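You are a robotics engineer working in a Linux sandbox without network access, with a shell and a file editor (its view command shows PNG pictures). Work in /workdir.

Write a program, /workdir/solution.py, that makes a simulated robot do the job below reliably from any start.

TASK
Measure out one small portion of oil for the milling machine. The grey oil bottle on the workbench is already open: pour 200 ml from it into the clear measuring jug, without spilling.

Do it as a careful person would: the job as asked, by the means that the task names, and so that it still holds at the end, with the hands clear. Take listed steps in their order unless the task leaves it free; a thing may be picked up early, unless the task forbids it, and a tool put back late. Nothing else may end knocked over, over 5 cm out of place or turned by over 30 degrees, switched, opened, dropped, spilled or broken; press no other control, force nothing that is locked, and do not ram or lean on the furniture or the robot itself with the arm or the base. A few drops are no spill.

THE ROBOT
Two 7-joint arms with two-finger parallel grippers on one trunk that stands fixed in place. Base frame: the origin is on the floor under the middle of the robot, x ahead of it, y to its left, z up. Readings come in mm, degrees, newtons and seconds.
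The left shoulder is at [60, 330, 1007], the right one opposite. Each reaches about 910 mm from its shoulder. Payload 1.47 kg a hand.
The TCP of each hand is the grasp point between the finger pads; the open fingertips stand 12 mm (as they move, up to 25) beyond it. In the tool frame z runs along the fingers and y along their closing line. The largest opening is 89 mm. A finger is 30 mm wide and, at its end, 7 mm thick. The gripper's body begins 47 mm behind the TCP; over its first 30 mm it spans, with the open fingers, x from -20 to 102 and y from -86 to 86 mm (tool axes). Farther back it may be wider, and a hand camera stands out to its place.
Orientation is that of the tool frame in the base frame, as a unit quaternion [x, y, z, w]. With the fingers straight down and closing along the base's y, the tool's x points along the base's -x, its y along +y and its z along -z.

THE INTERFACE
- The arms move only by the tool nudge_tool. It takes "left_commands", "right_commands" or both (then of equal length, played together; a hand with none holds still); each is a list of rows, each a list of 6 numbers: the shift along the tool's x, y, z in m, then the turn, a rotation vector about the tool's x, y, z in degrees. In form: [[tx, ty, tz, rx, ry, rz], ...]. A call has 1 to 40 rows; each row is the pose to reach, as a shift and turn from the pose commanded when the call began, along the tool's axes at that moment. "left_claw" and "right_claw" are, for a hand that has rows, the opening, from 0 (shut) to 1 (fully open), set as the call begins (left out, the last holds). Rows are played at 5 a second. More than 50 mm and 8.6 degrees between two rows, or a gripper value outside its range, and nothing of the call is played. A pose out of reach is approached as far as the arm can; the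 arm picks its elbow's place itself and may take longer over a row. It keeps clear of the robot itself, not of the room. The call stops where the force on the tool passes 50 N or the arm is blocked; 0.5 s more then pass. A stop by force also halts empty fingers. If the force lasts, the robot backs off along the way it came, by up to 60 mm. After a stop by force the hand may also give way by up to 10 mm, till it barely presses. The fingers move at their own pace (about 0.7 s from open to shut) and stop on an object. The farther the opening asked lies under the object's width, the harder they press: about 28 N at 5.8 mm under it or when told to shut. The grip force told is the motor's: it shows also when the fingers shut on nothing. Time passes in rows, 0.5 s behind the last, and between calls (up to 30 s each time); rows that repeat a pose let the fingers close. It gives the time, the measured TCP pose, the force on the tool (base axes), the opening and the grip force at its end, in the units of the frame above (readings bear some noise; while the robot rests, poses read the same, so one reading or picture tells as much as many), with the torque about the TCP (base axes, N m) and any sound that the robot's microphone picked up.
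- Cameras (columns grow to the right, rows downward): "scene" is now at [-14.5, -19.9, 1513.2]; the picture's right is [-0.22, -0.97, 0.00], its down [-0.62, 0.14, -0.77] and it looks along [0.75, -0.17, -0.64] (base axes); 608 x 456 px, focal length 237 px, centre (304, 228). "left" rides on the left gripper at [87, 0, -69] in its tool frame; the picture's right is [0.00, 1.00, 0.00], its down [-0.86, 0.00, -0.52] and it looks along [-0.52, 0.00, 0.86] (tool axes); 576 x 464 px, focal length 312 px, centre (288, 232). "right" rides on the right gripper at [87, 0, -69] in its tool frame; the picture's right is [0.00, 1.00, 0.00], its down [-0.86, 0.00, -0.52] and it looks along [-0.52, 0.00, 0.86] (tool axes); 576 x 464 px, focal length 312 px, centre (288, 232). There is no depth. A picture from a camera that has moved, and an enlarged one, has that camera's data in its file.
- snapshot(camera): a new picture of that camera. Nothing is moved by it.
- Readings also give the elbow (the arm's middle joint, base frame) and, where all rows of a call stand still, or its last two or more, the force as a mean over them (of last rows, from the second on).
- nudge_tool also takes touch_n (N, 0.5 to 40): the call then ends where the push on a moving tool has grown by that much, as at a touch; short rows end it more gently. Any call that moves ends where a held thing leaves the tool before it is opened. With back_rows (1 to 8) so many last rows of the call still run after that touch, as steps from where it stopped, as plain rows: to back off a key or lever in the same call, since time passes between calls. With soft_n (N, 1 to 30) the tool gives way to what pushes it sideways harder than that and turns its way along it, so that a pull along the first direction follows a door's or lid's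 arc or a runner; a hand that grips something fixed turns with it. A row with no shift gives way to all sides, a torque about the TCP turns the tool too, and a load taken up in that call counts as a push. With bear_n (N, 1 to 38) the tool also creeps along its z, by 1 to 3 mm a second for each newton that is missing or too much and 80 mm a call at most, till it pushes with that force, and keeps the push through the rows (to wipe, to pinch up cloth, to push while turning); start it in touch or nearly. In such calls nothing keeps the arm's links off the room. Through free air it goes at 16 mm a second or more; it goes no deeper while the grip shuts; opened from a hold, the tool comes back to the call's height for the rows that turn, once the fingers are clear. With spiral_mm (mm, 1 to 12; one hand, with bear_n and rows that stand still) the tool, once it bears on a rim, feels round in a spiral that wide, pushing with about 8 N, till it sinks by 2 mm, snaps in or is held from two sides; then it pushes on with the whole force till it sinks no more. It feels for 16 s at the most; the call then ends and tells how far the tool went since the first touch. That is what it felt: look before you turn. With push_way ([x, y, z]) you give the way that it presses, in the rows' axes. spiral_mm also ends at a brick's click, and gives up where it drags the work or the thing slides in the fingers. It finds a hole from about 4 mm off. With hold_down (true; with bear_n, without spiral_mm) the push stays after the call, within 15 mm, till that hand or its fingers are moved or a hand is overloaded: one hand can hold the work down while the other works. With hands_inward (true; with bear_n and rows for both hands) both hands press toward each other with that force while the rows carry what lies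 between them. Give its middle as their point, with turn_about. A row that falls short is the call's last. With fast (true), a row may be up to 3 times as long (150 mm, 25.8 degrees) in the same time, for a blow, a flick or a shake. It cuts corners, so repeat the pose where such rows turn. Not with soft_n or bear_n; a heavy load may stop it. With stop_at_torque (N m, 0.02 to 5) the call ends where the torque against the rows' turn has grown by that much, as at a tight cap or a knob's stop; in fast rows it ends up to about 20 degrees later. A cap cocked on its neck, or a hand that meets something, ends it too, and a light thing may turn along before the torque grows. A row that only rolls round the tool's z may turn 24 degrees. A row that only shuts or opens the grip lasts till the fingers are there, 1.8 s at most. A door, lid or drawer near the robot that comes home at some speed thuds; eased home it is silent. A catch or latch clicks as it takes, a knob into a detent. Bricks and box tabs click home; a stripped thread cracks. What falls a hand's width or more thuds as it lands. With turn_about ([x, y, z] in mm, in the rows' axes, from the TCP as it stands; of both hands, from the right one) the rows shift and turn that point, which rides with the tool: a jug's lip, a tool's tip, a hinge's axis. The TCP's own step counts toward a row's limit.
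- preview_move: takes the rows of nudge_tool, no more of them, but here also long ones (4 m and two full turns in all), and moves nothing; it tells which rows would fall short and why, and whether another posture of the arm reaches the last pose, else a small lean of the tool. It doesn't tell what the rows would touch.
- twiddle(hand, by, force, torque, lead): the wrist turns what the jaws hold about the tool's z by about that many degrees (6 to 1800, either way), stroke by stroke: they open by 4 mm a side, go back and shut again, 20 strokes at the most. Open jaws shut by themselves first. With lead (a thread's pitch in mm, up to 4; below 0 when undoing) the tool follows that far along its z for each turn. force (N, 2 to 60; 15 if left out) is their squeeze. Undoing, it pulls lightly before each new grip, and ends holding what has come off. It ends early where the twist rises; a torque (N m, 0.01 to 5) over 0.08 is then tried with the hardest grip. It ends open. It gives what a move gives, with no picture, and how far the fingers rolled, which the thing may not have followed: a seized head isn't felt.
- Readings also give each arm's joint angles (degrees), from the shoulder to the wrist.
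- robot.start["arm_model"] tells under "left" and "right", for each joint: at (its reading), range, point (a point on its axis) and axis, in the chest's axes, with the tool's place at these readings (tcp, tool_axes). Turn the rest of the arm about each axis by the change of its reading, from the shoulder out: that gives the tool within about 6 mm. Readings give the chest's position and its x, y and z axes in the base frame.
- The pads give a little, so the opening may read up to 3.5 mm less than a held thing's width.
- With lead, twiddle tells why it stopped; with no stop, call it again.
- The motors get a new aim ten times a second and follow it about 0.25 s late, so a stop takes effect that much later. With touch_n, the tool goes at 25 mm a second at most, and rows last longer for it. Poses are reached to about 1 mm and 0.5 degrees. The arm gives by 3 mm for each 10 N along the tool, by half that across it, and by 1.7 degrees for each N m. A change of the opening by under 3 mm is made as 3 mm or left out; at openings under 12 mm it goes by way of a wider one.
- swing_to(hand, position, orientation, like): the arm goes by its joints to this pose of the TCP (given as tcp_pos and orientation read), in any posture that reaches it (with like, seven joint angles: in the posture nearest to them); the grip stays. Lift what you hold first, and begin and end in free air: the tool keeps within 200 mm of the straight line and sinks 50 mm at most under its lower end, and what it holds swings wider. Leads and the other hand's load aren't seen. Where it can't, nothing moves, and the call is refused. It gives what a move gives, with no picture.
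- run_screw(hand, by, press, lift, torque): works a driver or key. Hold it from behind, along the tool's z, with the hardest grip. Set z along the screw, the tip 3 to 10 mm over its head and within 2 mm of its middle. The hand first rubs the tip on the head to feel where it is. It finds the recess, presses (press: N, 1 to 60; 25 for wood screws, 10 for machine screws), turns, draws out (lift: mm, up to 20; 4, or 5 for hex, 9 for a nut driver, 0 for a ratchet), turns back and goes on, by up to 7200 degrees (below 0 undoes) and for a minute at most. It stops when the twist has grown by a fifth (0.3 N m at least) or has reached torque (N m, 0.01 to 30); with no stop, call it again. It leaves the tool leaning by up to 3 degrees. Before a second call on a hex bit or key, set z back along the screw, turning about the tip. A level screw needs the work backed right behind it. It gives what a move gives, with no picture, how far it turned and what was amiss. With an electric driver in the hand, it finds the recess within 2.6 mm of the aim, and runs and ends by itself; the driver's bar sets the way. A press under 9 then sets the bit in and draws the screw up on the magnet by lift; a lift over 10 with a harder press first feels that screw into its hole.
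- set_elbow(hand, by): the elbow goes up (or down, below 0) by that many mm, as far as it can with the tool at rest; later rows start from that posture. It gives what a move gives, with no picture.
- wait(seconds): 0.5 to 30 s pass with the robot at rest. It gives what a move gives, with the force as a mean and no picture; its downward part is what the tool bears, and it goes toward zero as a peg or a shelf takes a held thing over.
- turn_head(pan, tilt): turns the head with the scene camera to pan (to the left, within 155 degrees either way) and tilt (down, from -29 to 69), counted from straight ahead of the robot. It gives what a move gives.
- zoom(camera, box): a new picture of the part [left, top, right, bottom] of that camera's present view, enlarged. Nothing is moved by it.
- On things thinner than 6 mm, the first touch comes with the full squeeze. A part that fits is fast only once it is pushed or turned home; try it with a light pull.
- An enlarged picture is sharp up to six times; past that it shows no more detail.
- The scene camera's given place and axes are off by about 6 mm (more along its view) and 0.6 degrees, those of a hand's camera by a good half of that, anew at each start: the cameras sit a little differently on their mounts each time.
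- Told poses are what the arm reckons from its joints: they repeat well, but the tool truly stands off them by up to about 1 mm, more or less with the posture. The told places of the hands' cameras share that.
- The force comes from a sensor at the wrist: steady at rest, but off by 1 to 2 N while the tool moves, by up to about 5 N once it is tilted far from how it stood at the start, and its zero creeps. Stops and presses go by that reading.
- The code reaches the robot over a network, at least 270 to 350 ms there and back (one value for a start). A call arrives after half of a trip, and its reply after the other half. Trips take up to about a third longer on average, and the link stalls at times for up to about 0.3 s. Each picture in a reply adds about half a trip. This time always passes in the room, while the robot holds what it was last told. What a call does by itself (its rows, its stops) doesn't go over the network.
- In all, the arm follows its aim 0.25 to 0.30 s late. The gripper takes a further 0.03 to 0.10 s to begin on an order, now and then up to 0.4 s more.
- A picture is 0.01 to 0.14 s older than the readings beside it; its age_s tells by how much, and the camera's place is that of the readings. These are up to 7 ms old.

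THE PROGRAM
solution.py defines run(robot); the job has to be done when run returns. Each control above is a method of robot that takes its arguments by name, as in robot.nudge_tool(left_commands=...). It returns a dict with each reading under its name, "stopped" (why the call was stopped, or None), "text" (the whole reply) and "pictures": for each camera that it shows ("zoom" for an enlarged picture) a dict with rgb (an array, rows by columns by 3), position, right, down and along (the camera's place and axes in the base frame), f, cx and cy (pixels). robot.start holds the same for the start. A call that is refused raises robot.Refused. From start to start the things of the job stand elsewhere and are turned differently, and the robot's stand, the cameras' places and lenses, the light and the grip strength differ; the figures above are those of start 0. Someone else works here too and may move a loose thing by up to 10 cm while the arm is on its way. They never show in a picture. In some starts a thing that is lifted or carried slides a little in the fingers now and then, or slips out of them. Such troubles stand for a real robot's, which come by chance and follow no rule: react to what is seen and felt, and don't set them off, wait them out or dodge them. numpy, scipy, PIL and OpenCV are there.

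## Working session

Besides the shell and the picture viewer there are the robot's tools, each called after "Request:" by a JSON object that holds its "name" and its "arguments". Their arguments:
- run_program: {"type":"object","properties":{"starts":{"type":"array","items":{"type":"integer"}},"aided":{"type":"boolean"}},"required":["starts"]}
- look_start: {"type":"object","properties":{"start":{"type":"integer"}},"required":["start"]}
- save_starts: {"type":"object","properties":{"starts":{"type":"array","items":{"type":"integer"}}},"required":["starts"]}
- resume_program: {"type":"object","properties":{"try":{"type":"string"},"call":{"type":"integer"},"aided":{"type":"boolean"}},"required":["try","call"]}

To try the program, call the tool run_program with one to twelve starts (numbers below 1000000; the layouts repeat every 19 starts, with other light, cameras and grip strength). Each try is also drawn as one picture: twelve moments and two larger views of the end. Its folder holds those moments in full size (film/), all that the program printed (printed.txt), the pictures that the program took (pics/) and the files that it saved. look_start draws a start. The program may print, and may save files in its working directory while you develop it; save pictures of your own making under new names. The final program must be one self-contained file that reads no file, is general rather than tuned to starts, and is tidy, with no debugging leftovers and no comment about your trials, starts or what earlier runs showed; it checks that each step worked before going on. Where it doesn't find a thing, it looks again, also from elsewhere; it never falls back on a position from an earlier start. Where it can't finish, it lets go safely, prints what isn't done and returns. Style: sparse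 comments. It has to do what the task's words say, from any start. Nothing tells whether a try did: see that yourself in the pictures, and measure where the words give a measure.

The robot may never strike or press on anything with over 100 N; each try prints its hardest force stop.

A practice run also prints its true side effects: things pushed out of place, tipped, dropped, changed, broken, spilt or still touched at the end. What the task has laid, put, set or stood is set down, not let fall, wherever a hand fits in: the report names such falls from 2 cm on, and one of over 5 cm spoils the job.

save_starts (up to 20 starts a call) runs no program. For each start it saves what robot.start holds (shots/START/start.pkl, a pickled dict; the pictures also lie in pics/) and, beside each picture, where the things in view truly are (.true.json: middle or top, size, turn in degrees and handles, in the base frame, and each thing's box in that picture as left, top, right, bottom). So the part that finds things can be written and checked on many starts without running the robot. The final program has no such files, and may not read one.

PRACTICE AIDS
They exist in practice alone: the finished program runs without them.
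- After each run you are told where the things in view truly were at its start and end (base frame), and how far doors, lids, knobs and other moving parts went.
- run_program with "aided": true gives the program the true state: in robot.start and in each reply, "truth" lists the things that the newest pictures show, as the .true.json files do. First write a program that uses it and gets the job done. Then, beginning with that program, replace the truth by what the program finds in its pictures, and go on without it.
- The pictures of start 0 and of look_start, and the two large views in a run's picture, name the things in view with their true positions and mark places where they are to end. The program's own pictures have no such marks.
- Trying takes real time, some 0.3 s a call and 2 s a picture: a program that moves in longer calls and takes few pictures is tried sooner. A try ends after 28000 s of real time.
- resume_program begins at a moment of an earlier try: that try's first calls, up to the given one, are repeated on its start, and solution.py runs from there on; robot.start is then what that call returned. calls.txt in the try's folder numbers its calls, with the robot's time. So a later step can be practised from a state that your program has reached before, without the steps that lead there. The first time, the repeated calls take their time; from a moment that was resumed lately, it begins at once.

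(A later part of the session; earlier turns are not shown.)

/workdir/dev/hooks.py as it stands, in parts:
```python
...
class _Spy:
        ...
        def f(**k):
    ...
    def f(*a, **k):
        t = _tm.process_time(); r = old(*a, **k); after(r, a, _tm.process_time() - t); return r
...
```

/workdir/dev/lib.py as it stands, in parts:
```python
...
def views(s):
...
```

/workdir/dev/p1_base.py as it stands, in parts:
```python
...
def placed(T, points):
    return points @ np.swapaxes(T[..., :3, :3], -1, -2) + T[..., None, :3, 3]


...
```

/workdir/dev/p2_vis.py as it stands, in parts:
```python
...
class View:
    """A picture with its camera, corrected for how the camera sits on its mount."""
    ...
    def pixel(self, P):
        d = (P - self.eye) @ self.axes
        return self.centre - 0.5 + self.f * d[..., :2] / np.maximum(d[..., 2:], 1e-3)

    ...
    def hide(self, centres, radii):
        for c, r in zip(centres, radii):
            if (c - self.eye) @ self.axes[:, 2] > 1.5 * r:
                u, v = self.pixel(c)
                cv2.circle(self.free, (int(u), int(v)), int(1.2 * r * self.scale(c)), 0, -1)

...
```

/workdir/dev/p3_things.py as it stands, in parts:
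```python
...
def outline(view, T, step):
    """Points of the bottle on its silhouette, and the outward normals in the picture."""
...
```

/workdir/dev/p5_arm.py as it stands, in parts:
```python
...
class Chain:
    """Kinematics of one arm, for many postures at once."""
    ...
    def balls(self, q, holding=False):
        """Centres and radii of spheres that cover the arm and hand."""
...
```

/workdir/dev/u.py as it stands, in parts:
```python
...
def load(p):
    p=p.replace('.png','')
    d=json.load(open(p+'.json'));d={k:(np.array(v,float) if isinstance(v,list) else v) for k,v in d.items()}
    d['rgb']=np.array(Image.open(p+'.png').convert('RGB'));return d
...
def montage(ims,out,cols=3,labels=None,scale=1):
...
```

Request:
{"name": "run_program", "arguments": {"starts": [0,1,2,4,5,8], "aided": true}}

```text
start 0: the program ran to its end; ended at 160 s after 96 calls; force stops 0; side effects: none; picture: runs/009_start0/film.png
truly, at the start (base frame, mm): way oil bottle middle [645.0, -163.0, 991.0], turned -64.0 degrees; measuring jug middle [798.0, 54.0, 954.0], turned -91.0 degrees
truly, at the end (base frame, mm): way oil bottle middle [646.0, -164.0, 991.0], turned -64.0 degrees; measuring jug middle [798.0, 54.0, 954.0], turned -91.0 degrees; job card middle [700.0, -350.0, 881.0], turned -90.0 degrees; deburring stone middle [710.0, -540.0, 892.0], turned 0.0 degrees
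truly, parts that move: spray button slides from 0 (shut) to 4 (open) mm: -0 at the start, -0 to -0 on the way, -0 at the end; left workbench drawer slides from 0 (shut) to 465 (open) mm: 0 at the start, 0 to 0 on the way, 0 at the end
Setback: the jug isn't where it was.
Done: about 0 ml of oil are in the jug.

start 1: the program ran to its end; ended at 102 s after 54 calls; force stops 0; side effects: none; picture: runs/009_start1/film.png
truly, at the start (base frame, mm): way oil bottle middle [561.0, -144.0, 991.0], turned -43.0 degrees; measuring jug middle [698.0, 104.0, 954.0], turned -91.0 degrees
truly, at the end (base frame, mm): way oil bottle middle [561.0, -145.0, 991.0], turned -43.0 degrees; measuring jug middle [698.0, 104.0, 954.0], turned -91.0 degrees; deburring stone middle [610.0, -490.0, 892.0], turned 0.0 degrees; job card middle [600.0, -300.0, 881.0], turned -90.0 degrees; microfibre cloth middle [700.0, 319.0, 883.0], its own corners [[536.0, 488.0, 884.0], [534.0, 165.0, 883.0], [854.0, 155.0, 883.0], [859.0, 479.0, 883.0]], 100% lying open
truly, parts that move: spray button slides from 0 (shut) to 4 (open) mm: -0 at the start, -0 to -0 on the way, -0 at the end; left workbench drawer slides from 0 (shut) to 465 (open) mm: 0 at the start, 0 to 0 on the way, 0 at the end
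Done: about 0 ml of oil are in the jug.

start 2: the program ran to its end; ended at 268 s after 168 calls; force stops 0; side effects: none; picture: runs/009_start2/film.png
truly, at the start (base frame, mm): way oil bottle middle [838.0, -241.0, 991.0], turned -5.0 degrees; measuring jug middle [698.0, 104.0, 954.0], turned -91.0 degrees
truly, at the end (base frame, mm): way oil bottle middle [843.0, -239.0, 991.0], turned -6.0 degrees; measuring jug middle [698.0, 104.0, 954.0], turned -91.0 degrees; deburring stone middle [610.0, -490.0, 892.0], turned 0.0 degrees; job card middle [600.0, -300.0, 881.0], turned -90.0 degrees; microfibre cloth middle [700.0, 319.0, 883.0], its own corners [[536.0, 488.0, 884.0], [534.0, 165.0, 883.0], [854.0, 155.0, 883.0], [859.0, 479.0, 883.0]], 100% lying open
truly, parts that move: spray button slides from 0 (shut) to 4 (open) mm: -0 at the start, -0 to -0 on the way, -0 at the end; spray bottle trigger turns from 0 (shut) to 20 (open) degrees: -0 at the start, -0 to -0 on the way, -0 at the end; left workbench drawer slides from 0 (shut) to 465 (open) mm: 0 at the start, 0 to 0 on the way, 0 at the end
Setback: the fingers didn't close on the bottle.
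Setback: the bottle isn't where it was.
Setback: the bottle isn't where it was.
Done: about 0 ml of oil are in the jug.

start 4: the program ran to its end; ended at 203 s after 117 calls; force stops 0; side effects: none; picture: runs/009_start4/film.png
truly, at the start (base frame, mm): way oil bottle middle [745.0, -146.0, 991.0], turned -120.0 degrees; measuring jug middle [748.0, 104.0, 954.0], turned -91.0 degrees
truly, at the end (base frame, mm): way oil bottle middle [746.0, -142.0, 991.0], turned -120.0 degrees; measuring jug middle [748.0, 104.0, 954.0], turned -91.0 degrees; deburring stone middle [660.0, -490.0, 892.0], turned 0.0 degrees; job card middle [650.0, -300.0, 881.0], turned -90.0 degrees
truly, parts that move: spray button slides from 0 (shut) to 4 (open) mm: -0 at the start, -0 to -0 on the way, -0 at the end; left workbench drawer slides from 0 (shut) to 465 (open) mm: 0 at the start, 0 to 0 on the way, 0 at the end; spray bottle trigger turns from 0 (shut) to 20 (open) degrees: -0 at the start, -0 to -0 on the way, -0 at the end
Setback: the bottle isn't where it was.
Done: about 0 ml of oil are in the jug.

start 5: the program ran to its end; ended at 181 s after 129 calls; force stops 0; side effects: none; picture: runs/009_start5/film.png
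truly, at the start (base frame, mm): way oil bottle middle [654.0, 63.0, 991.0], turned -107.0 degrees; measuring jug middle [748.0, 254.0, 954.0], turned -91.0 degrees; parts scale tare button middle [634.0, -605.0, 899.0], slid to -0.0 (shut 0.0, open 2.0)
truly, at the end (base frame, mm): way oil bottle middle [667.0, 51.0, 991.0], turned -55.0 degrees; measuring jug middle [748.0, 254.0, 954.0], turned -91.0 degrees; deburring stone middle [660.0, -340.0, 892.0], turned 0.0 degrees; parts scale tare button middle [634.0, -605.0, 899.0], slid to -0.0 (shut 0.0, open 2.0)
truly, parts that move: parts scale tare button slides from 0 (shut) to 2 (open) mm: -0 at the start, -0 to -0 on the way, -0 at the end; spray button slides from 0 (shut) to 4 (open) mm: -0 at the start, -0 to -0 on the way, -0 at the end; left workbench drawer slides from 0 (shut) to 465 (open) mm: 0 at the start, 0 to 0 on the way, 0 at the end
Setback: the fingers didn't close on the bottle.
Setback: the fingers didn't close on the bottle.
Setback: the jug isn't seen.
Setback: the bottle isn't where it was.

start 8: the program ran to its end; ended at 134 s after 76 calls; force stops 0; side effects: none; picture: runs/009_start8/film.png
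truly, at the start (base frame, mm): way oil bottle middle [625.0, -143.0, 991.0], turned -151.0 degrees; measuring jug middle [748.0, 104.0, 954.0], turned -91.0 degrees
truly, at the end (base frame, mm): way oil bottle middle [629.0, -128.0, 991.0], turned -173.0 degrees; measuring jug middle [748.0, 104.0, 954.0], turned -91.0 degrees; deburring stone middle [660.0, -490.0, 892.0], turned 0.0 degrees; job card middle [650.0, -300.0, 881.0], turned -90.0 degrees
truly, parts that move: spray button slides from 0 (shut) to 4 (open) mm: -0 at the start, -0 to -0 on the way, -0 at the end; left workbench drawer slides from 0 (shut) to 465 (open) mm: 0 at the start, 0 to 0 on the way, 0 at the end
Done: about 0 ml of oil are in the jug.
```

```bash
cd /workdir/runs; cut -c1-210 009_start0/log.txt | head -75; ls 009_start0 009_start0/pics | head -40
```

```text
   TRUTH way oil bottle ([645.0, -163.0, 991.0], -64.0, 0)
   TRUTH measuring jug ([798.0, 54.0, 954.0], -91.0, 2)
  #1 swing_to right 0 3.3 [ 480.2 -399.9 1249.9] [ 11 -44 -19 132   4  38 -22] F [ 0.4 -1.1  0.4] M [0.12, 0.06, 0.12] 88.8  
  #2 swing_to left 0 6.9 [ 479.8  320.6 1249.7] [ 12 -45  -9 134   1  36  -9] F [0.  0.1 0.2] M [0.0, 0.02, 0.0] 88.8  
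 fit_jug 19 [794.4 74.6 883.5 y0.8 t2.1] 0.9
survey 4.96 879.54 600.0 460.0 [641.8 -160.0 879.5 y116.6 t0.0] [794.4 74.6 883.5 y0.8 t2.1]
pouring_hold True 0.27
pouring_hold True 0.27
  #20 swing_to left 0 31.7 [ 583.9  -42.9 1138.9] [ 40  23 -32  96 -78 -56  69] F [0.2 0.2 0.4] M [0.11, 0.05, -0.07] 88.8  
 fit_bottle 21 [641.8 -160.0 879.5 y116.6 t0.0] -> [644.4 -161.2 879.5 y114.4 t0.0] 0.72
  #23 nudge_tool left 4 34.6 [ 590.8  -42.  1008.2] [ 37  36 -28 105 -62 -64  47] F [0.1 0.3 0.1] M [0.07, 0.02, -0.05] 88.8  
 fit_bottle 24 [644.4 -161.2 879.5 y114.4 t0.0] -> [644.0 -161.3 879.5 y115.2 t0.0] 0.7
  #26 nudge_tool left 2 37.2 [610.9 -91.2 994.1] [ 38  42 -25  95 -60 -59  49] F [0.3 0.4 0.1] M [0.08, 0.04, -0.08] 88.8  
 fit_bottle 27 [644.0 -161.3 879.5 y115.2 t0.0] -> [643.8 -161.4 879.5 y115.8 t0.0] 0.65
  #29 nudge_tool left 4 40.0 [ 634.5 -138.8  979.6] [ 36  51 -21  81 -60 -54  54] F [0.  0.5 0.1] M [0.07, 0.02, -0.05] 88.8  
 fit_bottle 30 [644.0 -161.3 879.5 y115.2 t0.0] -> [643.2 -160.7 879.5 y116.7 t0.0] 0.72
  #33 nudge_tool left 5 45.1 [ 634.2 -138.9  980. ] [ 36  51 -21  81 -60 -54  54] F [0.5 0.5 0.4] M [0.17, 0.13, -0.09] 57.2  
   TRUTH way oil bottle ([645.0, -163.0, 1013.0], -64.0, 0)
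  #34 nudge_tool left 5 46.9 [ 634.5 -138.9 1001.3] [ 37  49 -23  80 -62 -54  58] F [ 0.3  0.2 -7.9] M [0.28, 0.13, -0.08] 57.2  
taken left side 180 weight 8.24
 fit_jug 36 [795.4 75.4 882.5 y1.1 t2.5] 0.6
 fit_jug 37 [794.3 71.8 882.9 y-0.4 t1.6] 0.59
setback the jug isn't where it was
  #38 nudge_tool left 2 52.5 [ 634.4 -139.  1001.3] [ 37  49 -23  80 -62 -54  58] F [ 0.3  0.3 -8.1] M [0.27, 0.12, -0.08] 57.2  
   TRUTH way oil bottle ([645.0, -164.0, 992.0], -64.0, 0)
  #39 nudge_tool left 30 57.6 [ 633.8 -139.5  980.1] [ 37  51 -22  81 -59 -54  54] F [ 0.6 -0.1 -4.6] M [0.32, 0.11, -0.07] 57.2 stopped in row 21 (left hand): the force on the tool changed by as much as was as
  #40 nudge_tool left 5 59.9 [ 633.8 -139.5  980. ] [ 37  51 -22  81 -59 -54  54] F [0.3 0.4 0.3] M [0.09, 0.05, -0.08] 88.8  
  #41 nudge_tool left 7 62.9 [ 588.8  -43.9 1137.6] [ 37  25 -30  93 -79 -58  70] F [0.1 0.3 0.2] M [0.08, 0.03, -0.05] 88.8  
 fit_bottle 42 [644.0 -161.3 879.5 y-64.8 t0.0] -> [644.4 -162.2 879.5 y-65.1 t0.0] 0.72
  #44 swing_to left 0 67.2 [ 480.1  319.8 1249.5] [ 12 -45  -9 134   0  36  -8] F [-0.1  0.3  0.4] M [0.0, 0.05, -0.02] 88.8  
 fit_jug 61 [793.1 74.8 883.8 y1.1 t2.3] 0.9
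survey 4.27 879.61 600.0 450.0 [641.0 -160.8 879.6 y116.0 t0.0] [793.1 74.8 883.8 y1.1 t2.3]
pouring_hold True 0.27
pouring_hold True 0.26
  #62 swing_to left 0 91.8 [ 583.9  -43.7 1138.2] [ 40  24 -32  96 -78 -57  69] F [-0.1  0.3  0.4] M [0.1, 0.04, -0.03] 88.8  
 fit_bottle 63 [641.0 -160.8 879.6 y116.0 t0.0] -> [644.3 -162.6 879.6 y114.4 t0.0] 0.7
  #65 nudge_tool left 4 94.6 [ 590.8  -43.7 1008.3] [ 37  37 -29 104 -62 -65  47] F [-0.1  0.   0.3] M [0.12, 0.04, 0.01] 88.8  
 fit_bottle 66 [644.3 -162.6 879.6 y114.4 t0.0] -> [643.7 -162.4 879.6 y114.7 t0.0] 0.69
  #68 nudge_tool left 2 97.0 [611.7 -92.6 993.7] [ 37  44 -25  94 -60 -60  50] F [0.  0.3 0.6] M [0.12, 0.04, -0.03] 88.8  
 fit_bottle 69 [643.7 -162.4 879.6 y114.7 t0.0] -> [643.5 -162.5 879.6 y115.3 t0.0] 0.65
  #71 nudge_tool left 4 99.8 [ 633.8 -140.8  980.1] [ 36  51 -21  80 -60 -54  54] F [0.  0.3 0.3] M [0.1, 0.04, -0.04] 88.8  
 fit_bottle 72 [643.7 -162.4 879.6 y114.7 t0.0] -> [642.4 -162.0 879.6 y116.3 t0.0] 0.74
  #75 nudge_tool left 5 104.8 [ 633.7 -140.5  979.8] [ 36  51 -21  81 -60 -54  54] F [2.4 0.6 0.7] M [0.11, -0.02, 0.02] 57.2  
   TRUTH way oil bottle ([644.0, -164.0, 1013.0], -64.0, 1)
  #76 nudge_tool left 5 107.5 [ 633.8 -140.6 1001.5] [ 36  49 -22  80 -63 -53  57] F [-0.1  0.4 -7.8] M [0.3, 0.13, -0.03] 57.2  
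taken left side 180 weight 8.16
 fit_jug 78 [792.2 72.7 883.1 y0.3 t1.9] 0.62
   TRUTH way oil bottle ([833.0, 213.0, 1061.0], -31.0, 1)
  #79 nudge_tool left 40 119.5 [ 811.1  227.2 1049.2] [ 11  51 -35  69 -64 -54  74] F [ 0.   0.6 -7.3] M [0.18, 0.27, -0.06] 57.2  
   TRUTH way oil bottle ([876.0, 206.0, 1050.0], -29.0, 0)
  #80 nudge_tool left 6 121.8 [ 853.4  219.2 1038.1] [  5  62 -32  46 -70 -47  87] F [-0.1  0.3 -7.9] M [0.15, 0.24, -0.03] 57.2  
 fit_jug 81 [793.3 74.2 883.6 y0.7 t2.1] 0.9
 fit_bottle 82 [874.2 207.2 938.1 y-30.1 t0.0] -> [870.6 209.4 941.3 y-29.9 t0.3] 0.49
   TRUTH way oil bottle ([835.0, 135.0, 1115.0], -29.0, 45)
  #83 nudge_tool left 13 126.5 [ 817.3  155.9 1107.1] [ 38  47 -56  83 -45 -41  28] F [ 0.1  0.4 -7.9] M [0.03, 0.31, -0.03] 57.2  
 fit_jug 84 [793.3 74.5 883.6 y0.8 t2.1] 0.91
 fit_bottle 85 [873.3 204.9 1036.2 y-30.1 t44.9] -> [872.5 205.2 1036.6 y-30.1 t44.7] 0.23
 fit_jug 87 [793.9 74.4 883.1 y0.9 t2.1] 0.91
poured 0.0
   TRUTH way oil bottle ([877.0, 207.0, 1050.0], -28.0, 1)
  #88 nudge_tool left 12 135.7 [ 854.2  220.4 1037.6] [  5  61 -31  47 -70 -46  86] F [ 0.5  0.3 -7.5] M [0.18, 0.3, -0.08] 57.2  
   TRUTH way oil bottle ([647.0, -165.0, 1016.0], -64.0, 1)
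  #89 nudge_tool left 40 144.9 [ 636.7 -141.8 1004.3] [ 38  50 -24  78 -62 -54  59] F [ 0.3  0.5 -7.7] M [0.32, 0.16, -0.09] 57.2  
   TRUTH way oil bottle ([644.0, -165.0, 1013.0], -64.0, 1)
  #90 nudge_tool left 2 146.1 [ 633.2 -141.1 1001.6] [ 38  49 -24  80 -61 -54  58] F [ 0.3  0.6 -7.9] M [0.29, 0.15, -0.1] 57.2  
   TRUTH way oil bottle ([645.0, -165.0, 992.0], -64.0, 0)
  #91 nudge_tool left 30 151.5 [ 634.1 -140.9  979.7] [ 38  51 -24  81 -59 -55  54] F [ 0.4  0.9 -4.1] M [0.18, 0.1, -0.04] 57.2 stopped in row 22 (left hand): the force on the tool changed by as much as was as
  #92 nudge_tool left 5 153.5 [ 634.1 -140.9  979.6] [ 38  52 -23  81 -59 -55  54] F [0.3 0.5 0.4] M [0.09, 0.05, -0.08] 88.8  
  #93 nudge_tool left 7 155.8 [ 590.   -44.5 1138.4] [ 38  26 -31  92 -79 -58  70] F [0.5 0.1 0.3] M [0.11, 0.05, -0.08] 88.8  
 fit_bottle 94 [643.7 -162.4 879.6 y-65.3 t0.0] -> [644.7 -162.8 879.6 y-65.1 t0.0] 0.69
  #96 swing_to left 0 160.0 [ 479.9  319.3 1250.1] [ 12 -45  -9 134   0  36  -8] F [0.2 0.2 0.2] M [0.0, 0.05, -0.01] 88.8  
009_start0:
calls.txt
film
film.png
log.txt
pics
printed.txt
room0.pkl
room1.pkl
solution.py
views.pkl

009_start0/pics:
000_left.json
000_left.png
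000_right.json
000_right.png
000_scene.json
000_scene.png
005_right.json
005_right.png
006_left.json
006_left.png
008_right.json
008_right.png
009_left.json
009_left.png
012_right.json
012_right.png
013_left.json
013_left.png
015_right.json
015_right.png
016_left.json
016_left.png
020_scene.json
020_scene.png
021_zoom.json
021_zoom.png
022_zoom.json
```

```bash
cd /workdir/runs; for s in 2 5; do echo == $s; grep -v "nudge_tool\|swing_to" 009_start$s/log.txt | cut -c1-170; done
```

```text
== 2
   TRUTH way oil bottle ([838.0, -241.0, 991.0], -5.0, 0)
   TRUTH measuring jug ([698.0, 104.0, 954.0], -91.0, 2)
 fit_jug 19 [702.0 120.5 883.0 y0.6 t2.1] 0.88
survey 5.06 879.11 510.0 500.0 [841.8 -241.8 879.1 y173.9 t0.0] [702.0 120.5 883.0 y0.6 t2.1]
pouring_hold False 0.04
transfer right True [645.0 -190.0 879.1 y165.0 t0.0] 0.77
   TRUTH spray bottle ([1030.0, -270.0, 1015.0], -90.0, 0)
   TRUTH spray bottle trigger ([1030.0, -234.0, 1105.0], None, None)
 fit_bottle 21 [841.8 -241.8 879.1 y173.9 t0.0] -> [841.3 -241.8 879.1 y173.5 t0.0] 0.63
 fit_bottle 24 [841.3 -241.8 879.1 y173.5 t0.0] -> [842.0 -242.2 879.1 y173.5 t0.0] 0.65
 fit_bottle 27 [842.0 -242.2 879.1 y173.5 t0.0] -> [842.0 -242.2 879.1 y173.6 t0.0] 0.69
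 fit_bottle 30 [842.0 -242.2 879.1 y173.5 t0.0] -> [841.6 -242.2 879.1 y173.7 t0.0] 0.69
setback the fingers didn't close on the bottle
 fit_jug 53 [699.5 120.1 884.1 y0.5 t2.0] 0.88
survey 4.81 879.11 510.0 490.0 [840.8 -241.9 879.1 y172.4 t0.0] [699.5 120.1 884.1 y0.5 t2.0]
pouring_hold False 0.04
transfer right True [615.0 -160.0 879.1 y165.0 t0.0] 0.76
 fit_bottle 55 [840.8 -241.9 879.1 y172.4 t0.0] -> [841.0 -240.6 879.1 y173.5 t0.0] 0.62
 fit_bottle 58 [841.0 -240.6 879.1 y173.5 t0.0] -> [841.2 -240.5 879.1 y173.7 t0.0] 0.64
 fit_bottle 61 [841.2 -240.5 879.1 y173.7 t0.0] -> [841.0 -240.4 879.1 y173.7 t0.0] 0.64
 fit_bottle 64 [841.2 -240.5 879.1 y173.7 t0.0] -> [840.5 -240.3 879.1 y173.7 t0.0] 0.68
   TRUTH way oil bottle ([841.0, -240.0, 992.0], -5.0, 0)
   TRUTH way oil bottle ([844.0, -239.0, 1008.0], -6.0, 1)
taken right neck 210 weight 8.15
   TRUTH way oil bottle ([617.0, -159.0, 1008.0], -14.0, 1)
   TRUTH way oil bottle ([618.0, -159.0, 992.0], -14.0, 1)
 fit_bottle 74 [615.0 -160.0 879.1 y15.0 t0.0] -> [620.7 -159.2 879.1 y12.7 t0.0] 0.23
 fit_bottle 74 [623.0 -162.0 879.1 y168.0 t0.0] -> [621.2 -159.7 879.1 y166.7 t0.0] 0.88
 fit_bottle 74 [623.0 -156.0 879.1 y156.0 t0.0] -> [621.1 -159.6 879.1 y166.7 t0.0] 0.85
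 fit_bottle 74 [617.0 -162.0 879.1 y0.0 t0.0] -> [621.0 -159.6 879.1 y-13.2 t0.0] 0.88
setback the bottle isn't where it was
 fit_jug 93 [700.1 119.8 883.9 y0.5 t1.9] 0.88
survey 4.25 879.17 510.0 490.0 [621.7 -160.4 879.2 y166.3 t0.0] [700.1 119.8 883.9 y0.5 t1.9]
pouring_hold True 0.3
pouring_hold True 0.3
 fit_bottle 95 [621.7 -160.4 879.2 y166.3 t0.0] -> [622.9 -160.5 879.2 y166.2 t0.0] 0.99
 fit_bottle 98 [622.9 -160.5 879.2 y166.2 t0.0] -> [621.1 -160.0 879.2 y166.2 t0.0] 0.95
 fit_bottle 101 [621.1 -160.0 879.2 y166.2 t0.0] -> [621.4 -160.2 879.2 y166.5 t0.0] 0.95
 fit_bottle 104 [621.1 -160.0 879.2 y166.2 t0.0] -> [621.2 -159.4 879.2 y167.5 t0.0] 0.65
   TRUTH way oil bottle ([619.0, -160.0, 1013.0], -14.0, 0)
taken left side 180 weight 8.21
 fit_jug 110 [700.9 119.9 882.9 y0.6 t1.9] 0.75
   TRUTH way oil bottle ([591.0, 237.0, 1062.0], -33.0, 1)
   TRUTH way oil bottle ([728.0, 273.0, 1050.0], -10.0, 1)
 fit_jug 113 [700.0 119.9 883.8 y0.6 t1.9] 0.88
 fit_bottle 114 [729.6 272.2 937.0 y-10.2 t0.3] -> [734.1 271.3 937.2 y-10.2 t0.5] 0.6
   TRUTH way oil bottle ([712.0, 192.0, 1116.0], -11.0, 45)
 fit_jug 116 [700.0 120.0 883.8 y0.6 t2.0] 0.89
 fit_bottle 117 [727.7 269.7 1036.6 y-10.0 t45.0] -> [727.4 269.7 1036.6 y-10.2 t45.1] 0.07
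 fit_jug 119 [700.0 119.9 884.0 y0.6 t2.0] 0.88
poured 0.0
   TRUTH way oil bottle ([727.0, 273.0, 1051.0], -10.0, 1)
   TRUTH way oil bottle ([593.0, -138.0, 1028.0], -18.0, 0)
   TRUTH way oil bottle ([619.0, -160.0, 1013.0], -14.0, 1)
   TRUTH way oil bottle ([619.0, -159.0, 992.0], -14.0, 0)
 fit_bottle 126 [621.1 -160.0 879.2 y-13.8 t0.0] -> [623.9 -160.0 879.2 y-13.4 t0.0] 1.0
transfer right True [841.2 -240.5 879.1 y-6.3 t0.0] 0.75
 fit_bottle 130 [623.9 -160.0 879.2 y-13.4 t0.0] -> [623.0 -159.7 879.2 y-12.7 t0.0] 0.94
 fit_bottle 133 [623.0 -159.7 879.2 y-12.7 t0.0] -> [623.1 -159.6 879.2 y-13.6 t0.0] 0.92
 fit_bottle 136 [623.1 -159.6 879.2 y-13.6 t0.0] -> [622.5 -159.6 879.2 y-12.7 t0.0] 0.93
 fit_bottle 139 [623.1 -159.6 879.2 y-13.6 t0.0] -> [621.5 -159.6 879.2 y-12.8 t0.0] 0.87
   TRUTH way oil bottle ([621.0, -159.0, 992.0], -14.0, 0)
   TRUTH way oil bottle ([625.0, -159.0, 1007.0], -14.0, 1)
taken right neck 30 weight 8.7
   TRUTH way oil bottle ([842.0, -239.0, 1007.0], -6.0, 0)
   TRUTH way oil bottle ([843.0, -239.0, 992.0], -6.0, 0)
 fit_bottle 149 [841.2 -240.5 879.1 y23.7 t0.0] -> [845.7 -240.7 879.1 y22.1 t0.0] 0.09
 fit_bottle 149 [845.2 -240.5 879.2 y168.0 t0.0] -> [846.2 -239.1 879.2 y173.0 t0.0] 0.62
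 fit_bottle 149 [845.2 -234.5 879.2 y0.0 t0.0] -> [846.2 -239.2 879.2 y-7.0 t0.0] 0.63
 fit_bottle 149 [845.2 -252.5 879.2 y156.0 t0.0] -> [845.8 -240.4 879.2 y169.6 t0.0] 0.46
setback the bottle isn't where it was
 fit_jug 168 [700.5 120.3 883.7 y0.8 t2.0] 0.89
survey 4.84 879.16 510.0 490.0 [846.5 -239.7 879.2 y-7.0 t0.0] [700.5 120.3 883.7 y0.8 t2.0]
== 5
   TRUTH way oil bottle ([654.0, 63.0, 991.0], -107.0, 0)
   TRUTH measuring jug ([748.0, 254.0, 954.0], -91.0, 2)
 fit_jug 19 [752.6 272.0 883.2 y0.2 t1.9] 0.87
survey 4.81 880.06 560.0 650.0 [658.6 63.7 880.1 y73.1 t0.0] [752.6 272.0 883.2 y0.2 t1.9]
pouring_hold False 0.04
transfer left True [665.0 50.0 880.1 y125.0 t0.0] 1.16
 fit_bottle 21 [658.6 63.7 880.1 y73.1 t0.0] -> [658.3 63.5 880.1 y72.9 t0.0] 0.84
 fit_bottle 24 [658.3 63.5 880.1 y72.9 t0.0] -> [658.0 63.5 880.1 y72.8 t0.0] 0.83
 fit_bottle 27 [658.0 63.5 880.1 y72.8 t0.0] -> [658.2 63.4 880.1 y72.9 t0.0] 0.79
 fit_bottle 30 [658.0 63.5 880.1 y72.8 t0.0] -> [657.9 63.5 880.1 y72.6 t0.0] 0.77
setback the fingers didn't close on the bottle
 fit_jug 53 [755.5 272.4 880.6 y0.3 t1.8] 0.86
survey 4.48 880.02 560.0 650.0 [659.0 63.6 880.0 y72.9 t0.0] [755.5 272.4 880.6 y0.3 t1.8]
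pouring_hold False 0.03
transfer left True [665.0 50.0 880.0 y125.0 t0.0] 1.1
 fit_bottle 55 [659.0 63.6 880.0 y72.9 t0.0] -> [658.5 63.6 880.0 y72.9 t0.0] 0.84
 fit_bottle 58 [658.5 63.6 880.0 y72.9 t0.0] -> [658.6 63.5 880.0 y72.2 t0.0] 0.82
 fit_bottle 61 [658.6 63.5 880.0 y72.2 t0.0] -> [658.3 63.5 880.0 y72.7 t0.0] 0.78
 fit_bottle 64 [658.6 63.5 880.0 y72.2 t0.0] -> [658.0 63.5 880.0 y72.7 t0.0] 0.77
setback the fingers didn't close on the bottle
 fit_jug 87 [1167.4 -107.3 881.5 y8.5 t9.1] 0.22
 fit_jug 88 [454.9 116.5 880.4 y10.5 t0.7] 0.15
 fit_jug 89 [746.1 -168.0 888.0 y3.5 t2.1] 0.27
setback the jug isn't seen
 fit_jug 106 [753.2 271.9 882.1 y0.5 t1.9] 0.87
survey 4.34 880.14 560.0 650.0 [658.6 64.0 880.1 y73.2 t0.0] [753.2 271.9 882.1 y0.5 t1.9]
pouring_hold False 0.03
transfer left True [665.0 50.0 880.1 y125.0 t0.0] 1.03
 fit_bottle 108 [658.6 64.0 880.1 y73.2 t0.0] -> [658.2 64.1 880.1 y72.9 t0.0] 0.84
 fit_bottle 111 [658.2 64.1 880.1 y72.9 t0.0] -> [658.1 64.0 880.1 y72.5 t0.0] 0.84
 fit_bottle 114 [658.1 64.0 880.1 y72.5 t0.0] -> [658.2 64.0 880.1 y73.1 t0.0] 0.79
 fit_bottle 117 [658.1 64.0 880.1 y72.5 t0.0] -> [657.8 64.0 880.1 y72.6 t0.0] 0.79
   TRUTH way oil bottle ([658.0, 63.0, 1009.0], -107.0, 0)
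taken left neck 270 weight 6.53
   TRUTH way oil bottle ([666.0, 50.0, 1008.0], -55.0, 1)
   TRUTH way oil bottle ([666.0, 50.0, 992.0], -55.0, 1)
 fit_bottle 127 [665.0 50.0 880.1 y35.0 t0.0] -> [671.8 50.6 880.1 y45.4 t0.0] 0.19
 fit_bottle 127 [673.0 54.0 880.1 y120.0 t0.0] -> [672.9 51.6 880.1 y126.1 t0.0] 0.8
 fit_bottle 127 [673.0 54.0 880.1 y132.0 t0.0] -> [673.0 51.6 880.1 y126.1 t0.0] 0.8
 fit_bottle 127 [679.0 54.0 880.1 y108.0 t0.0] -> [672.9 51.6 880.1 y126.0 t0.0] 0.82
setback the bottle isn't where it was
```

```bash
cd /workdir/runs; for s in 2 4 5 8; do grep -B1 -A2 "nudge_tool [a-z]* 5 " 009_start$s/log.txt | grep -v " 88.8" | grep "nudge\|TRUTH"| cut -c1-170 | head -12; echo; done; ls 009_start2/pics/*png | tr '\n' ' ' | sed 's/009_start2.pics.//g'
```

```text
  #33 nudge_tool right 5 43.9 [ 835.5 -241.6 1101.1] [ 10  37  -2  60 -12  45  21] F [-1.3 -0.7 -0.1] M [0.08, -0.26, 0.0] 38.9  
   TRUTH way oil bottle ([841.0, -240.0, 992.0], -5.0, 0)
  #67 nudge_tool right 5 87.4 [ 833.5 -243.8 1105.4] [  4  37   0  59  18  47 -28] F [-4.3 -0.7  3.1] M [0.06, -0.24, -0.04] 34.4  
   TRUTH way oil bottle ([844.0, -239.0, 1008.0], -6.0, 1)
  #68 nudge_tool right 5 90.0 [ 835.  -243.1 1122.1] [  4  39  -1  53  17  52 -26] F [-2.  -0.5 -9.2] M [0.06, -0.24, -0.05] 34.0  
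   TRUTH way oil bottle ([617.0, -159.0, 1008.0], -14.0, 1)
  #71 nudge_tool right 30 102.7 [ 608.7 -161.8 1106.3] [ 10  -8   7 120  -1  28   3] F [-1.7 -1.  -6.3] M [0.13, -0.26, -0.01] 34.0 stopped in row 17 (right hand): the fo
  #72 nudge_tool right 5 105.8 [ 608.7 -161.4 1105.4] [ 10  -8   7 121  -1  27   3] F [-2.1 -0.6 -0.8] M [0.08, -0.32, -0.01] 88.4  
  #73 nudge_tool right 7 108.0 [ 558.8 -175.3 1206.1] [ 10 -19   6 114   1  44   1] F [-2.2 -0.6 -0.9] M [0.09, -0.34, -0.01] 88.4  
  #107 nudge_tool left 5 150.0 [ 597.2 -154.8  979. ] [ 61  47  -2  87  69 -47 -44] F [0.1 2.1 1.1] M [0.16, 0.24, -0.25] 57.4  
   TRUTH way oil bottle ([619.0, -160.0, 1013.0], -14.0, 0)
  #108 nudge_tool left 5 151.8 [ 597.6 -154.9 1001. ] [ 61  45  -2  85  72 -46 -49] F [ 0.4  1.5 -7.2] M [0.06, 0.36, -0.21] 57.4  

  #33 nudge_tool right 5 46.3 [ 737.8 -149.4 1102.4] [ 12  18   1  89  18  36 -28] F [-1.  -1.4  1.3] M [-0.07, 0.04, 0.03] 35.1  
   TRUTH way oil bottle ([746.0, -144.0, 1012.0], -121.0, 0)
  #34 nudge_tool right 5 48.9 [ 738.  -148.8 1123.6] [ 12  18   1  85  17  40 -27] F [-0.2 -0.2 -6.9] M [-0.03, 0.06, 0.01] 34.0  
   TRUTH way oil bottle ([658.0, -131.0, 1011.0], -175.0, 0)
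  #37 nudge_tool right 30 64.2 [ 648.4 -127.3 1103.9] [ 32   9  -4  95 -38  55  70] F [ 0.3 -0.5 -6. ] M [0.06, -0.03, 0.06] 34.0 stopped in row 20 (right hand): the forc
  #38 nudge_tool right 5 66.5 [ 648.8 -126.9 1103.9] [ 32   9  -4  95 -38  55  70] F [-0.1 -0.7 -0.3] M [0.07, -0.04, 0.06] 88.7  
  #39 nudge_tool right 7 68.7 [ 602.4 -105.4 1205. ] [ 35   5   0  84 -36  71  65] F [ 0.  -0.5 -0.6] M [0.03, -0.06, 0.04] 88.7  
  #73 nudge_tool left 5 108.4 [ 633.6 -132.5  980.3] [  34   41   26   91 -118   73  128] F [ 0.7  2.5 -0.2] M [-0.02, 0.14, -0.37] 57.2  
   TRUTH way oil bottle ([658.0, -132.0, 1013.0], -175.0, 1)
  #74 nudge_tool left 5 110.3 [ 633.1 -132.7 1001.6] [  32   40   28   91 -117   73  125] F [ 1.2  2.1 -7.5] M [-0.12, 0.19, -0.31] 57.2  
   TRUTH way oil bottle ([747.0, 274.0, 1050.0], 179.0, 0)
  #78 nudge_tool left 5 124.8 [ 721.6  276.4 1039. ] [  -5   11   11  117 -169   34  169] F [ 1.   2.4 -7.4] M [-0.1, 0.2, -0.36] 57.2  

  #33 nudge_tool left 5 46.8 [ 651.8   64.8 1101.6] [ 23   6   2 104 -10  30  15] F [-0.3 -1.3  0.7] M [-0.1, 0.03, -0.04] 38.4  
  #67 nudge_tool left 5 90.8 [ 651.9   65.5 1102.4] [ 23   6   2 104 -10  30  14] F [-0.6 -2.   2.9] M [-0.11, -0.03, 0.0] 38.1  
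  #120 nudge_tool left 5 158.5 [ 651.4   65.6 1103.3] [ 23   6   2 104 -10  30  14] F [-1.3 -0.7  2.9] M [0.01, -0.01, 0.0] 37.1  
   TRUTH way oil bottle ([658.0, 63.0, 1009.0], -107.0, 0)
  #121 nudge_tool left 5 160.4 [ 651.7   64.9 1123.4] [ 23   6   2 101  -9  34  14] F [-0.4  0.2 -6.1] M [-0.01, 0.0, -0.02] 33.9  
   TRUTH way oil bottle ([666.0, 50.0, 1008.0], -55.0, 1)
  #124 nudge_tool left 30 171.9 [ 660.1   46.3 1106.9] [ 40  27  -4  69 -38  74  79] F [ 0.2 -0.4 -4.9] M [-0.08, 0.06, 0.02] 33.9 stopped in row 17 (left hand): the forc

  #33 nudge_tool right 5 45.6 [ 605.7 -153.9  979.5] [ 31  20 -26 142 -26 -61  17] F [-1.   0.1  2.3] M [0.07, -0.04, 0.06] 57.3  
   TRUTH way oil bottle ([626.0, -144.0, 1012.0], -151.0, 1)
  #34 nudge_tool right 5 47.7 [ 606.1 -154.4  999.8] [ 31  16 -26 142 -28 -56  18] F [-0.1 -0.2 -7.9] M [-0.07, 0.16, 0.02] 57.3  
   TRUTH way oil bottle ([623.0, -131.0, 1006.0], -175.0, 0)
  #37 nudge_tool right 30 57.2 [ 600.9 -132.2  986.3] [ 54  20 -22 141  32 -54  -5] F [ 1.2 -0.6 -4.1] M [0.05, 0.14, 0.09] 57.3 stopped in row 15 (right hand): the force
  #56 nudge_tool left 5 82.8 [ 602.1 -132.5  979. ] [ 71  71 -24  51 103 -58 -60] F [ 0.9  0.  -1.3] M [-0.13, -0.4, -0.07] 57.3  
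   TRUTH way oil bottle ([624.0, -130.0, 1008.0], -174.0, 1)
  #57 nudge_tool left 5 85.5 [ 601.3 -132.  1001.4] [ 71  68 -23  51 103 -58 -63] F [ 0.   0.1 -8.8] M [0.01, -0.25, -0.03] 57.3  
  #71 nudge_tool left 30 124.2 [ 601.7 -131.3 1004.3] [ 70  68 -20  51 100 -60 -62] F [-0.8  2.  -1. ] M [0.27, -0.15, -0.08] 57.3 stopped in row 4 (left hand): the force

000_left.png 000_right.png 000_scene.png 005_right.png 006_left.png 008_right.png 009_left.png 012_right.png 013_left.png 015_right.png 016_left.png 020_scene.png 021_zoom.png 022_zoom.png 025_right.png 026_zoom.png 028_right.png 029_zoom.png 031_right.png 032_zoom.png 035_right.png 036_zoom.png 045_right.png 046_left.png 048_right.png 049_left.png 052_right.png 053_left.png 055_right.png 056_left.png 060_scene.png 061_zoom.png 062_zoom.png 065_right.png 066_zoom.png 068_right.png 069_zoom.png 071_right.png 072_zoom.png 075_right.png 076_zoom.png 088_right.png 089_zoom.png 093_right.png 094_left.png 096_right.png 097_left.png 100_right.png 101_left.png 103_right.png 104_left.png 108_scene.png 109_zoom.png 110_zoom.png 113_left.png 114_zoom.png 116_left.png 117_zoom.png 119_left.png 120_zoom.png 123_left.png 124_zoom.png 130_zoom.png 134_zoom.png 135_zoom.png 138_zoom.png 139_zoom.png 141_zoom.png 150_left.png 151_zoom.png 154_right.png 155_zoom.png 158_right.png 159_zoom.png 161_right.png 162_zoom.png 164_right.png 165_zoom.png 176_right.png 177_zoom.png 180_right.png 181_left.png 184_right.png 185_left.png 187_right.png 188_left.png 190_right.png 191_left.png 194_scene.png 195_zoom.png 196_zoom.png 
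```

View /workdir/runs/009_start2/film.png

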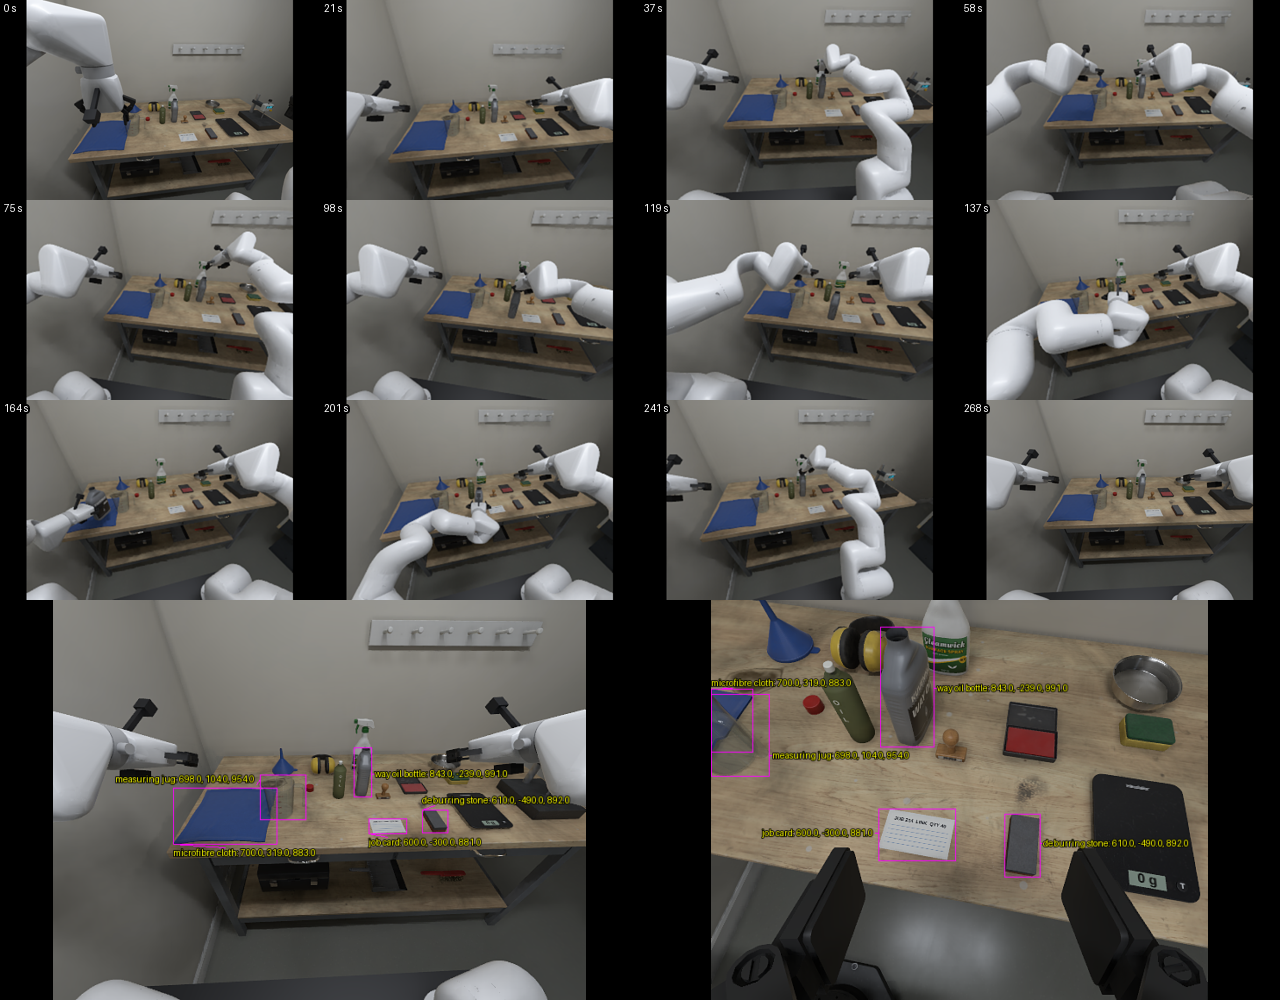

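```bash
cd /workdir/runs; sed -n '5,200p' 009_start8/log.txt | cut -c1-190; cat 009_start8/calls.txt | sed -n '68,74p' | cut -c1-300
```

```text
 fit_jug 19 [749.7 121.1 883.3 y0.7 t2.0] 0.9
survey 4.97 879.14 550.0 490.0 [627.1 -142.6 879.1 y28.8 t0.0] [749.7 121.1 883.3 y0.7 t2.0]
pouring_hold False 0.04
transfer right False [625.0 -130.0 879.1 y5.0 t0.0] 1.36
  #20 swing_to right 0 32.4 [ 513.4 -205.3 1137. ] [ 34 -28 -35 153 -52 -26  26] F [-0.1 -0.5  0.2] M [0.01, 0.02, 0.06] 88.8  
 fit_bottle 21 [627.1 -142.6 879.1 y28.8 t0.0] -> [626.4 -142.2 879.1 y29.0 t0.0] 0.9
  #23 nudge_tool right 4 35.3 [ 512.7 -205.9 1007.4] [ 29   0 -33 161 -37 -60  11] F [ 0.1 -0.4  0.3] M [-0.01, 0.03, 0.07] 88.8  
 fit_bottle 24 [626.4 -142.2 879.1 y29.0 t0.0] -> [627.1 -142.9 879.1 y28.3 t0.0] 0.84
  #26 nudge_tool right 2 37.7 [ 559.1 -179.   993.4] [ 31  11 -29 152 -30 -61  14] F [ 0.1 -0.7  0.4] M [0.0, 0.04, 0.1] 88.8  
 fit_bottle 27 [627.1 -142.9 879.1 y28.3 t0.0] -> [626.7 -142.8 879.1 y28.2 t0.0] 0.85
  #29 nudge_tool right 4 40.5 [ 606.  -154.2  979.2] [ 31  20 -26 142 -27 -60  18] F [ 0.  -0.6 -0.3] M [0.04, -0.03, 0.07] 88.8  
 fit_bottle 30 [627.1 -142.9 879.1 y28.3 t0.0] -> [628.1 -142.6 879.1 y29.0 t0.0] 0.64
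  #33 nudge_tool right 5 45.6 [ 605.7 -153.9  979.5] [ 31  20 -26 142 -26 -61  17] F [-1.   0.1  2.3] M [0.07, -0.04, 0.06] 57.3  
   TRUTH way oil bottle ([626.0, -144.0, 1012.0], -151.0, 1)
  #34 nudge_tool right 5 47.7 [ 606.1 -154.4  999.8] [ 31  16 -26 142 -28 -56  18] F [-0.1 -0.2 -7.9] M [-0.07, 0.16, 0.02] 57.3  
taken right side 0 weight 7.89
   TRUTH way oil bottle ([623.0, -131.0, 1006.0], -175.0, 0)
  #36 nudge_tool right 10 53.2 [ 601.  -132.4 1000.9] [ 55  17 -22 141  33 -52  -7] F [ 0.  -0.4 -7.8] M [0.01, 0.19, 0.06] 57.3  
   TRUTH way oil bottle ([623.0, -131.0, 992.0], -175.0, 0)
  #37 nudge_tool right 30 57.2 [ 600.9 -132.2  986.3] [ 54  20 -22 141  32 -54  -5] F [ 1.2 -0.6 -4.1] M [0.05, 0.14, 0.09] 57.3 stopped in row 15 (right hand): the force on the tool changed
  #38 nudge_tool right 5 59.3 [ 600.9 -132.3  986.2] [ 54  20 -22 141  32 -54  -5] F [-0.3 -0.5  0.1] M [0.01, 0.0, 0.07] 88.8  
  #39 nudge_tool right 7 61.6 [ 494.6 -141.  1144.5] [ 62 -16  -9 142  75 -49 -55] F [ 0.  -0.5  0.2] M [0.02, 0.03, 0.06] 88.8  
 fit_bottle 40 [625.0 -130.0 879.1 y5.0 t0.0] -> [626.7 -130.0 879.1 y4.8 t0.0] 0.99
  #42 swing_to right 0 65.8 [ 479.8 -400.5 1250.6] [ 11 -44 -19 131   4  38 -21] F [-0.3 -0.2  0.2] M [0.02, 0.0, 0.01] 88.8  
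pouring_hold True 0.32
  #43 swing_to left 0 69.5 [ 494.3 -141.7 1118.4] [ 85  49 -26  66 106 -65 -70] F [-0.2  0.3 -1.1] M [0.02, -0.17, -0.03] 88.8  
 fit_bottle 44 [626.7 -130.0 879.1 y4.8 t0.0] -> [627.1 -129.7 879.1 y5.0 t0.0] 0.91
  #46 nudge_tool left 4 72.4 [ 494.7 -141.3  988.3] [ 87  60 -27  74 104 -63 -50] F [-0.3  0.5 -1.6] M [0.01, -0.23, -0.07] 88.8  
 fit_bottle 47 [627.1 -129.7 879.1 y5.0 t0.0] -> [625.2 -129.8 879.1 y5.6 t0.0] 0.66
  #49 nudge_tool left 2 74.8 [ 547.3 -137.9  983.8] [ 80  64 -26  65 103 -60 -54] F [ 0.   0.4 -1.2] M [0.01, -0.19, -0.05] 88.8  
 fit_bottle 50 [625.2 -129.8 879.1 y5.6 t0.0] -> [625.6 -129.9 879.1 y5.2 t0.0] 0.76
  #52 nudge_tool left 4 77.8 [ 601.7 -132.7  978.7] [ 71  71 -23  51 103 -58 -60] F [-0.2  0.6 -1.1] M [0.02, -0.17, -0.07] 88.8  
 fit_bottle 53 [625.2 -129.8 879.1 y5.6 t0.0] -> [624.8 -129.6 879.1 y4.8 t0.0] 0.7
  #56 nudge_tool left 5 82.8 [ 602.1 -132.5  979. ] [ 71  71 -24  51 103 -58 -60] F [ 0.9  0.  -1.3] M [-0.13, -0.4, -0.07] 57.3  
   TRUTH way oil bottle ([624.0, -130.0, 1008.0], -174.0, 1)
  #57 nudge_tool left 5 85.5 [ 601.3 -132.  1001.4] [ 71  68 -23  51 103 -58 -63] F [ 0.   0.1 -8.8] M [0.01, -0.25, -0.03] 57.3  
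taken left side 0 weight 8.01
 fit_jug 59 [749.2 120.6 883.6 y0.5 t1.9] 0.9
   TRUTH way oil bottle ([767.0, 255.0, 1046.0], 171.0, 1)
  #60 nudge_tool left 40 97.7 [ 744.6  258.  1039.2] [ 37  38 -44 117 -13 -57  32] F [ 0.4  0.8 -9.6] M [-0.01, -0.07, -0.08] 57.3  
   TRUTH way oil bottle ([806.0, 267.0, 1041.0], 160.0, 2)
  #61 nudge_tool left 9 100.4 [ 783.6  274.6 1038. ] [ 20  45 -38  99 -33 -60  44] F [ 0.3  0.8 -9.8] M [-0.04, -0.09, -0.1] 57.3  
 fit_jug 62 [749.3 120.3 883.4 y0.3 t1.8] 0.9
 fit_bottle 63 [806.2 266.7 938.0 y-20.0 t0.2] -> [804.1 267.5 931.2 y-19.8 t1.9] 0.66
   TRUTH way oil bottle ([781.0, 199.0, 1107.0], 162.0, 45)
  #64 nudge_tool left 13 105.1 [ 758.2  206.  1108.1] [ 47  40 -60 108 -26 -53   7] F [ 0.3  0.7 -9.7] M [-0.2, 0.0, -0.09] 57.3  
 fit_jug 65 [751.3 120.9 881.6 y0.4 t1.9] 0.9
 fit_bottle 66 [804.3 264.1 1036.9 y-19.9 t44.7] -> [802.6 267.5 1034.3 y-22.1 t44.8] 0.02
 fit_jug 68 [749.9 120.7 882.7 y0.4 t1.9] 0.91
poured 0.0
   TRUTH way oil bottle ([808.0, 267.0, 1029.0], 159.0, 4)
  #69 nudge_tool left 12 114.3 [ 784.   275.6 1037.8] [ 19  45 -38  99 -33 -60  44] F [ 0.5  0.5 -9.3] M [-0.02, -0.04, -0.05] 57.3  
   TRUTH way oil bottle ([629.0, -128.0, 992.0], -173.0, 0)
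  #70 nudge_tool left 35 122.7 [ 601.7 -131.3 1004.3] [ 70  68 -20  51 100 -60 -63] F [-1.9  2.8  0.9] M [0.13, -0.34, 0.01] 57.3  
  #71 nudge_tool left 30 124.2 [ 601.7 -131.3 1004.3] [ 70  68 -20  51 100 -60 -62] F [-0.8  2.  -1. ] M [0.27, -0.15, -0.08] 57.3 stopped in row 4 (left hand): the force on the tool changed
  #72 nudge_tool left 5 126.6 [ 601.6 -132.2 1004.5] [ 70  68 -20  50 101 -60 -64] F [ 0.1  0.5 -0.9] M [0.02, -0.13, -0.06] 88.8  
  #73 nudge_tool left 7 129.0 [ 492.2 -142.7 1143.9] [ 80  49 -18  58 104 -70 -76] F [ 0.2  0.8 -1.5] M [0.03, -0.22, -0.1] 88.8  
 fit_bottle 74 [625.2 -129.8 879.1 y5.6 t0.0] -> [632.8 -127.2 879.1 y6.2 t0.0] 0.85
  #76 swing_to left 0 133.9 [ 479.7  319.9 1251. ] [ 12 -45  -9 134   1  36  -9] F [ 0.4  0.3 -1.2] M [-0.06, -0.11, -0.02] 88.8  
68 110.7 s zoom
69 114.3 s nudge_tool
70 122.7 s nudge_tool
71 124.2 s nudge_tool
72 126.6 s nudge_tool
73 129.0 s nudge_tool
74 129.5 s snapshot
```

```bash
cd /workdir/dev; cat > rv.py <<'E'
import glob,pickle,sys,re
from u import *
for _f in ('p1_base','p2_vis','p3_things','p4_room','p5_arm','p6_plan','p7_job'): exec(compile(open(f'/workdir/dev/{_f}.py').read(),_f,'exec'))
class Rb: pass
def runviews(d):
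    d='/workdir/runs/'+d
    M=pickle.load(open(d+'/views.pkl','rb')); fs=sorted(glob.glob(d+'/pics/*.png'))
    fs=[f for f in fs if not f.split('/')[-1].startswith('000_')]
    assert len(fs)==len(M),(len(fs),len(M))
    return {m['n']:dict(m,file=f) for m,f in zip(M,fs)}
_CH={}
def chain(n):
    if n not in _CH: _CH[n]=Chain(pickle.load(open('/workdir/shots/0/start.pkl','rb')),n)
    return _CH[n]
def mkview(m,hide=True):
    v=View(load(m['file']),m['camera'],np.zeros(6) if m['mount'] is None else m['mount'],m['wood'])
    for n,(q,w,at) in m['q'].items():
        if n!=m['camera'] and hide: v.hide(*chain(n).balls(q,w<70))
    return v
def drawb(v,T,im=None,col=(0,255,0)):
    im=v.rgb.copy() if im is None else im
    X,n=outline(v,T,4)
    for u in v.pixel(placed(T,X)): cv2.circle(im,(int(np.clip(u[0],-99,999)),int(np.clip(u[1],-99,999))),1,col,-1)
    return im
def shade(v): return (v.rgb*np.where(v.free>0,1,0.6)[...,None]).astype(np.uint8)
E
python - <<'E'
from rv import *
M=runviews('009_start8'); M2=runviews('009_start2')
ims=[]
for m in (M[53],M[63],M[66],M2[30],M2[104],M2[117]):
    v=mkview(m); T=m['bottle'] if m['camera']!='scene' else m['q']['left'][2]@m['held']
    ims.append(drawb(v,T,shade(v)))
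montage(ims,'/tmp/m.png',3)
E
```

```text
(no output)
```

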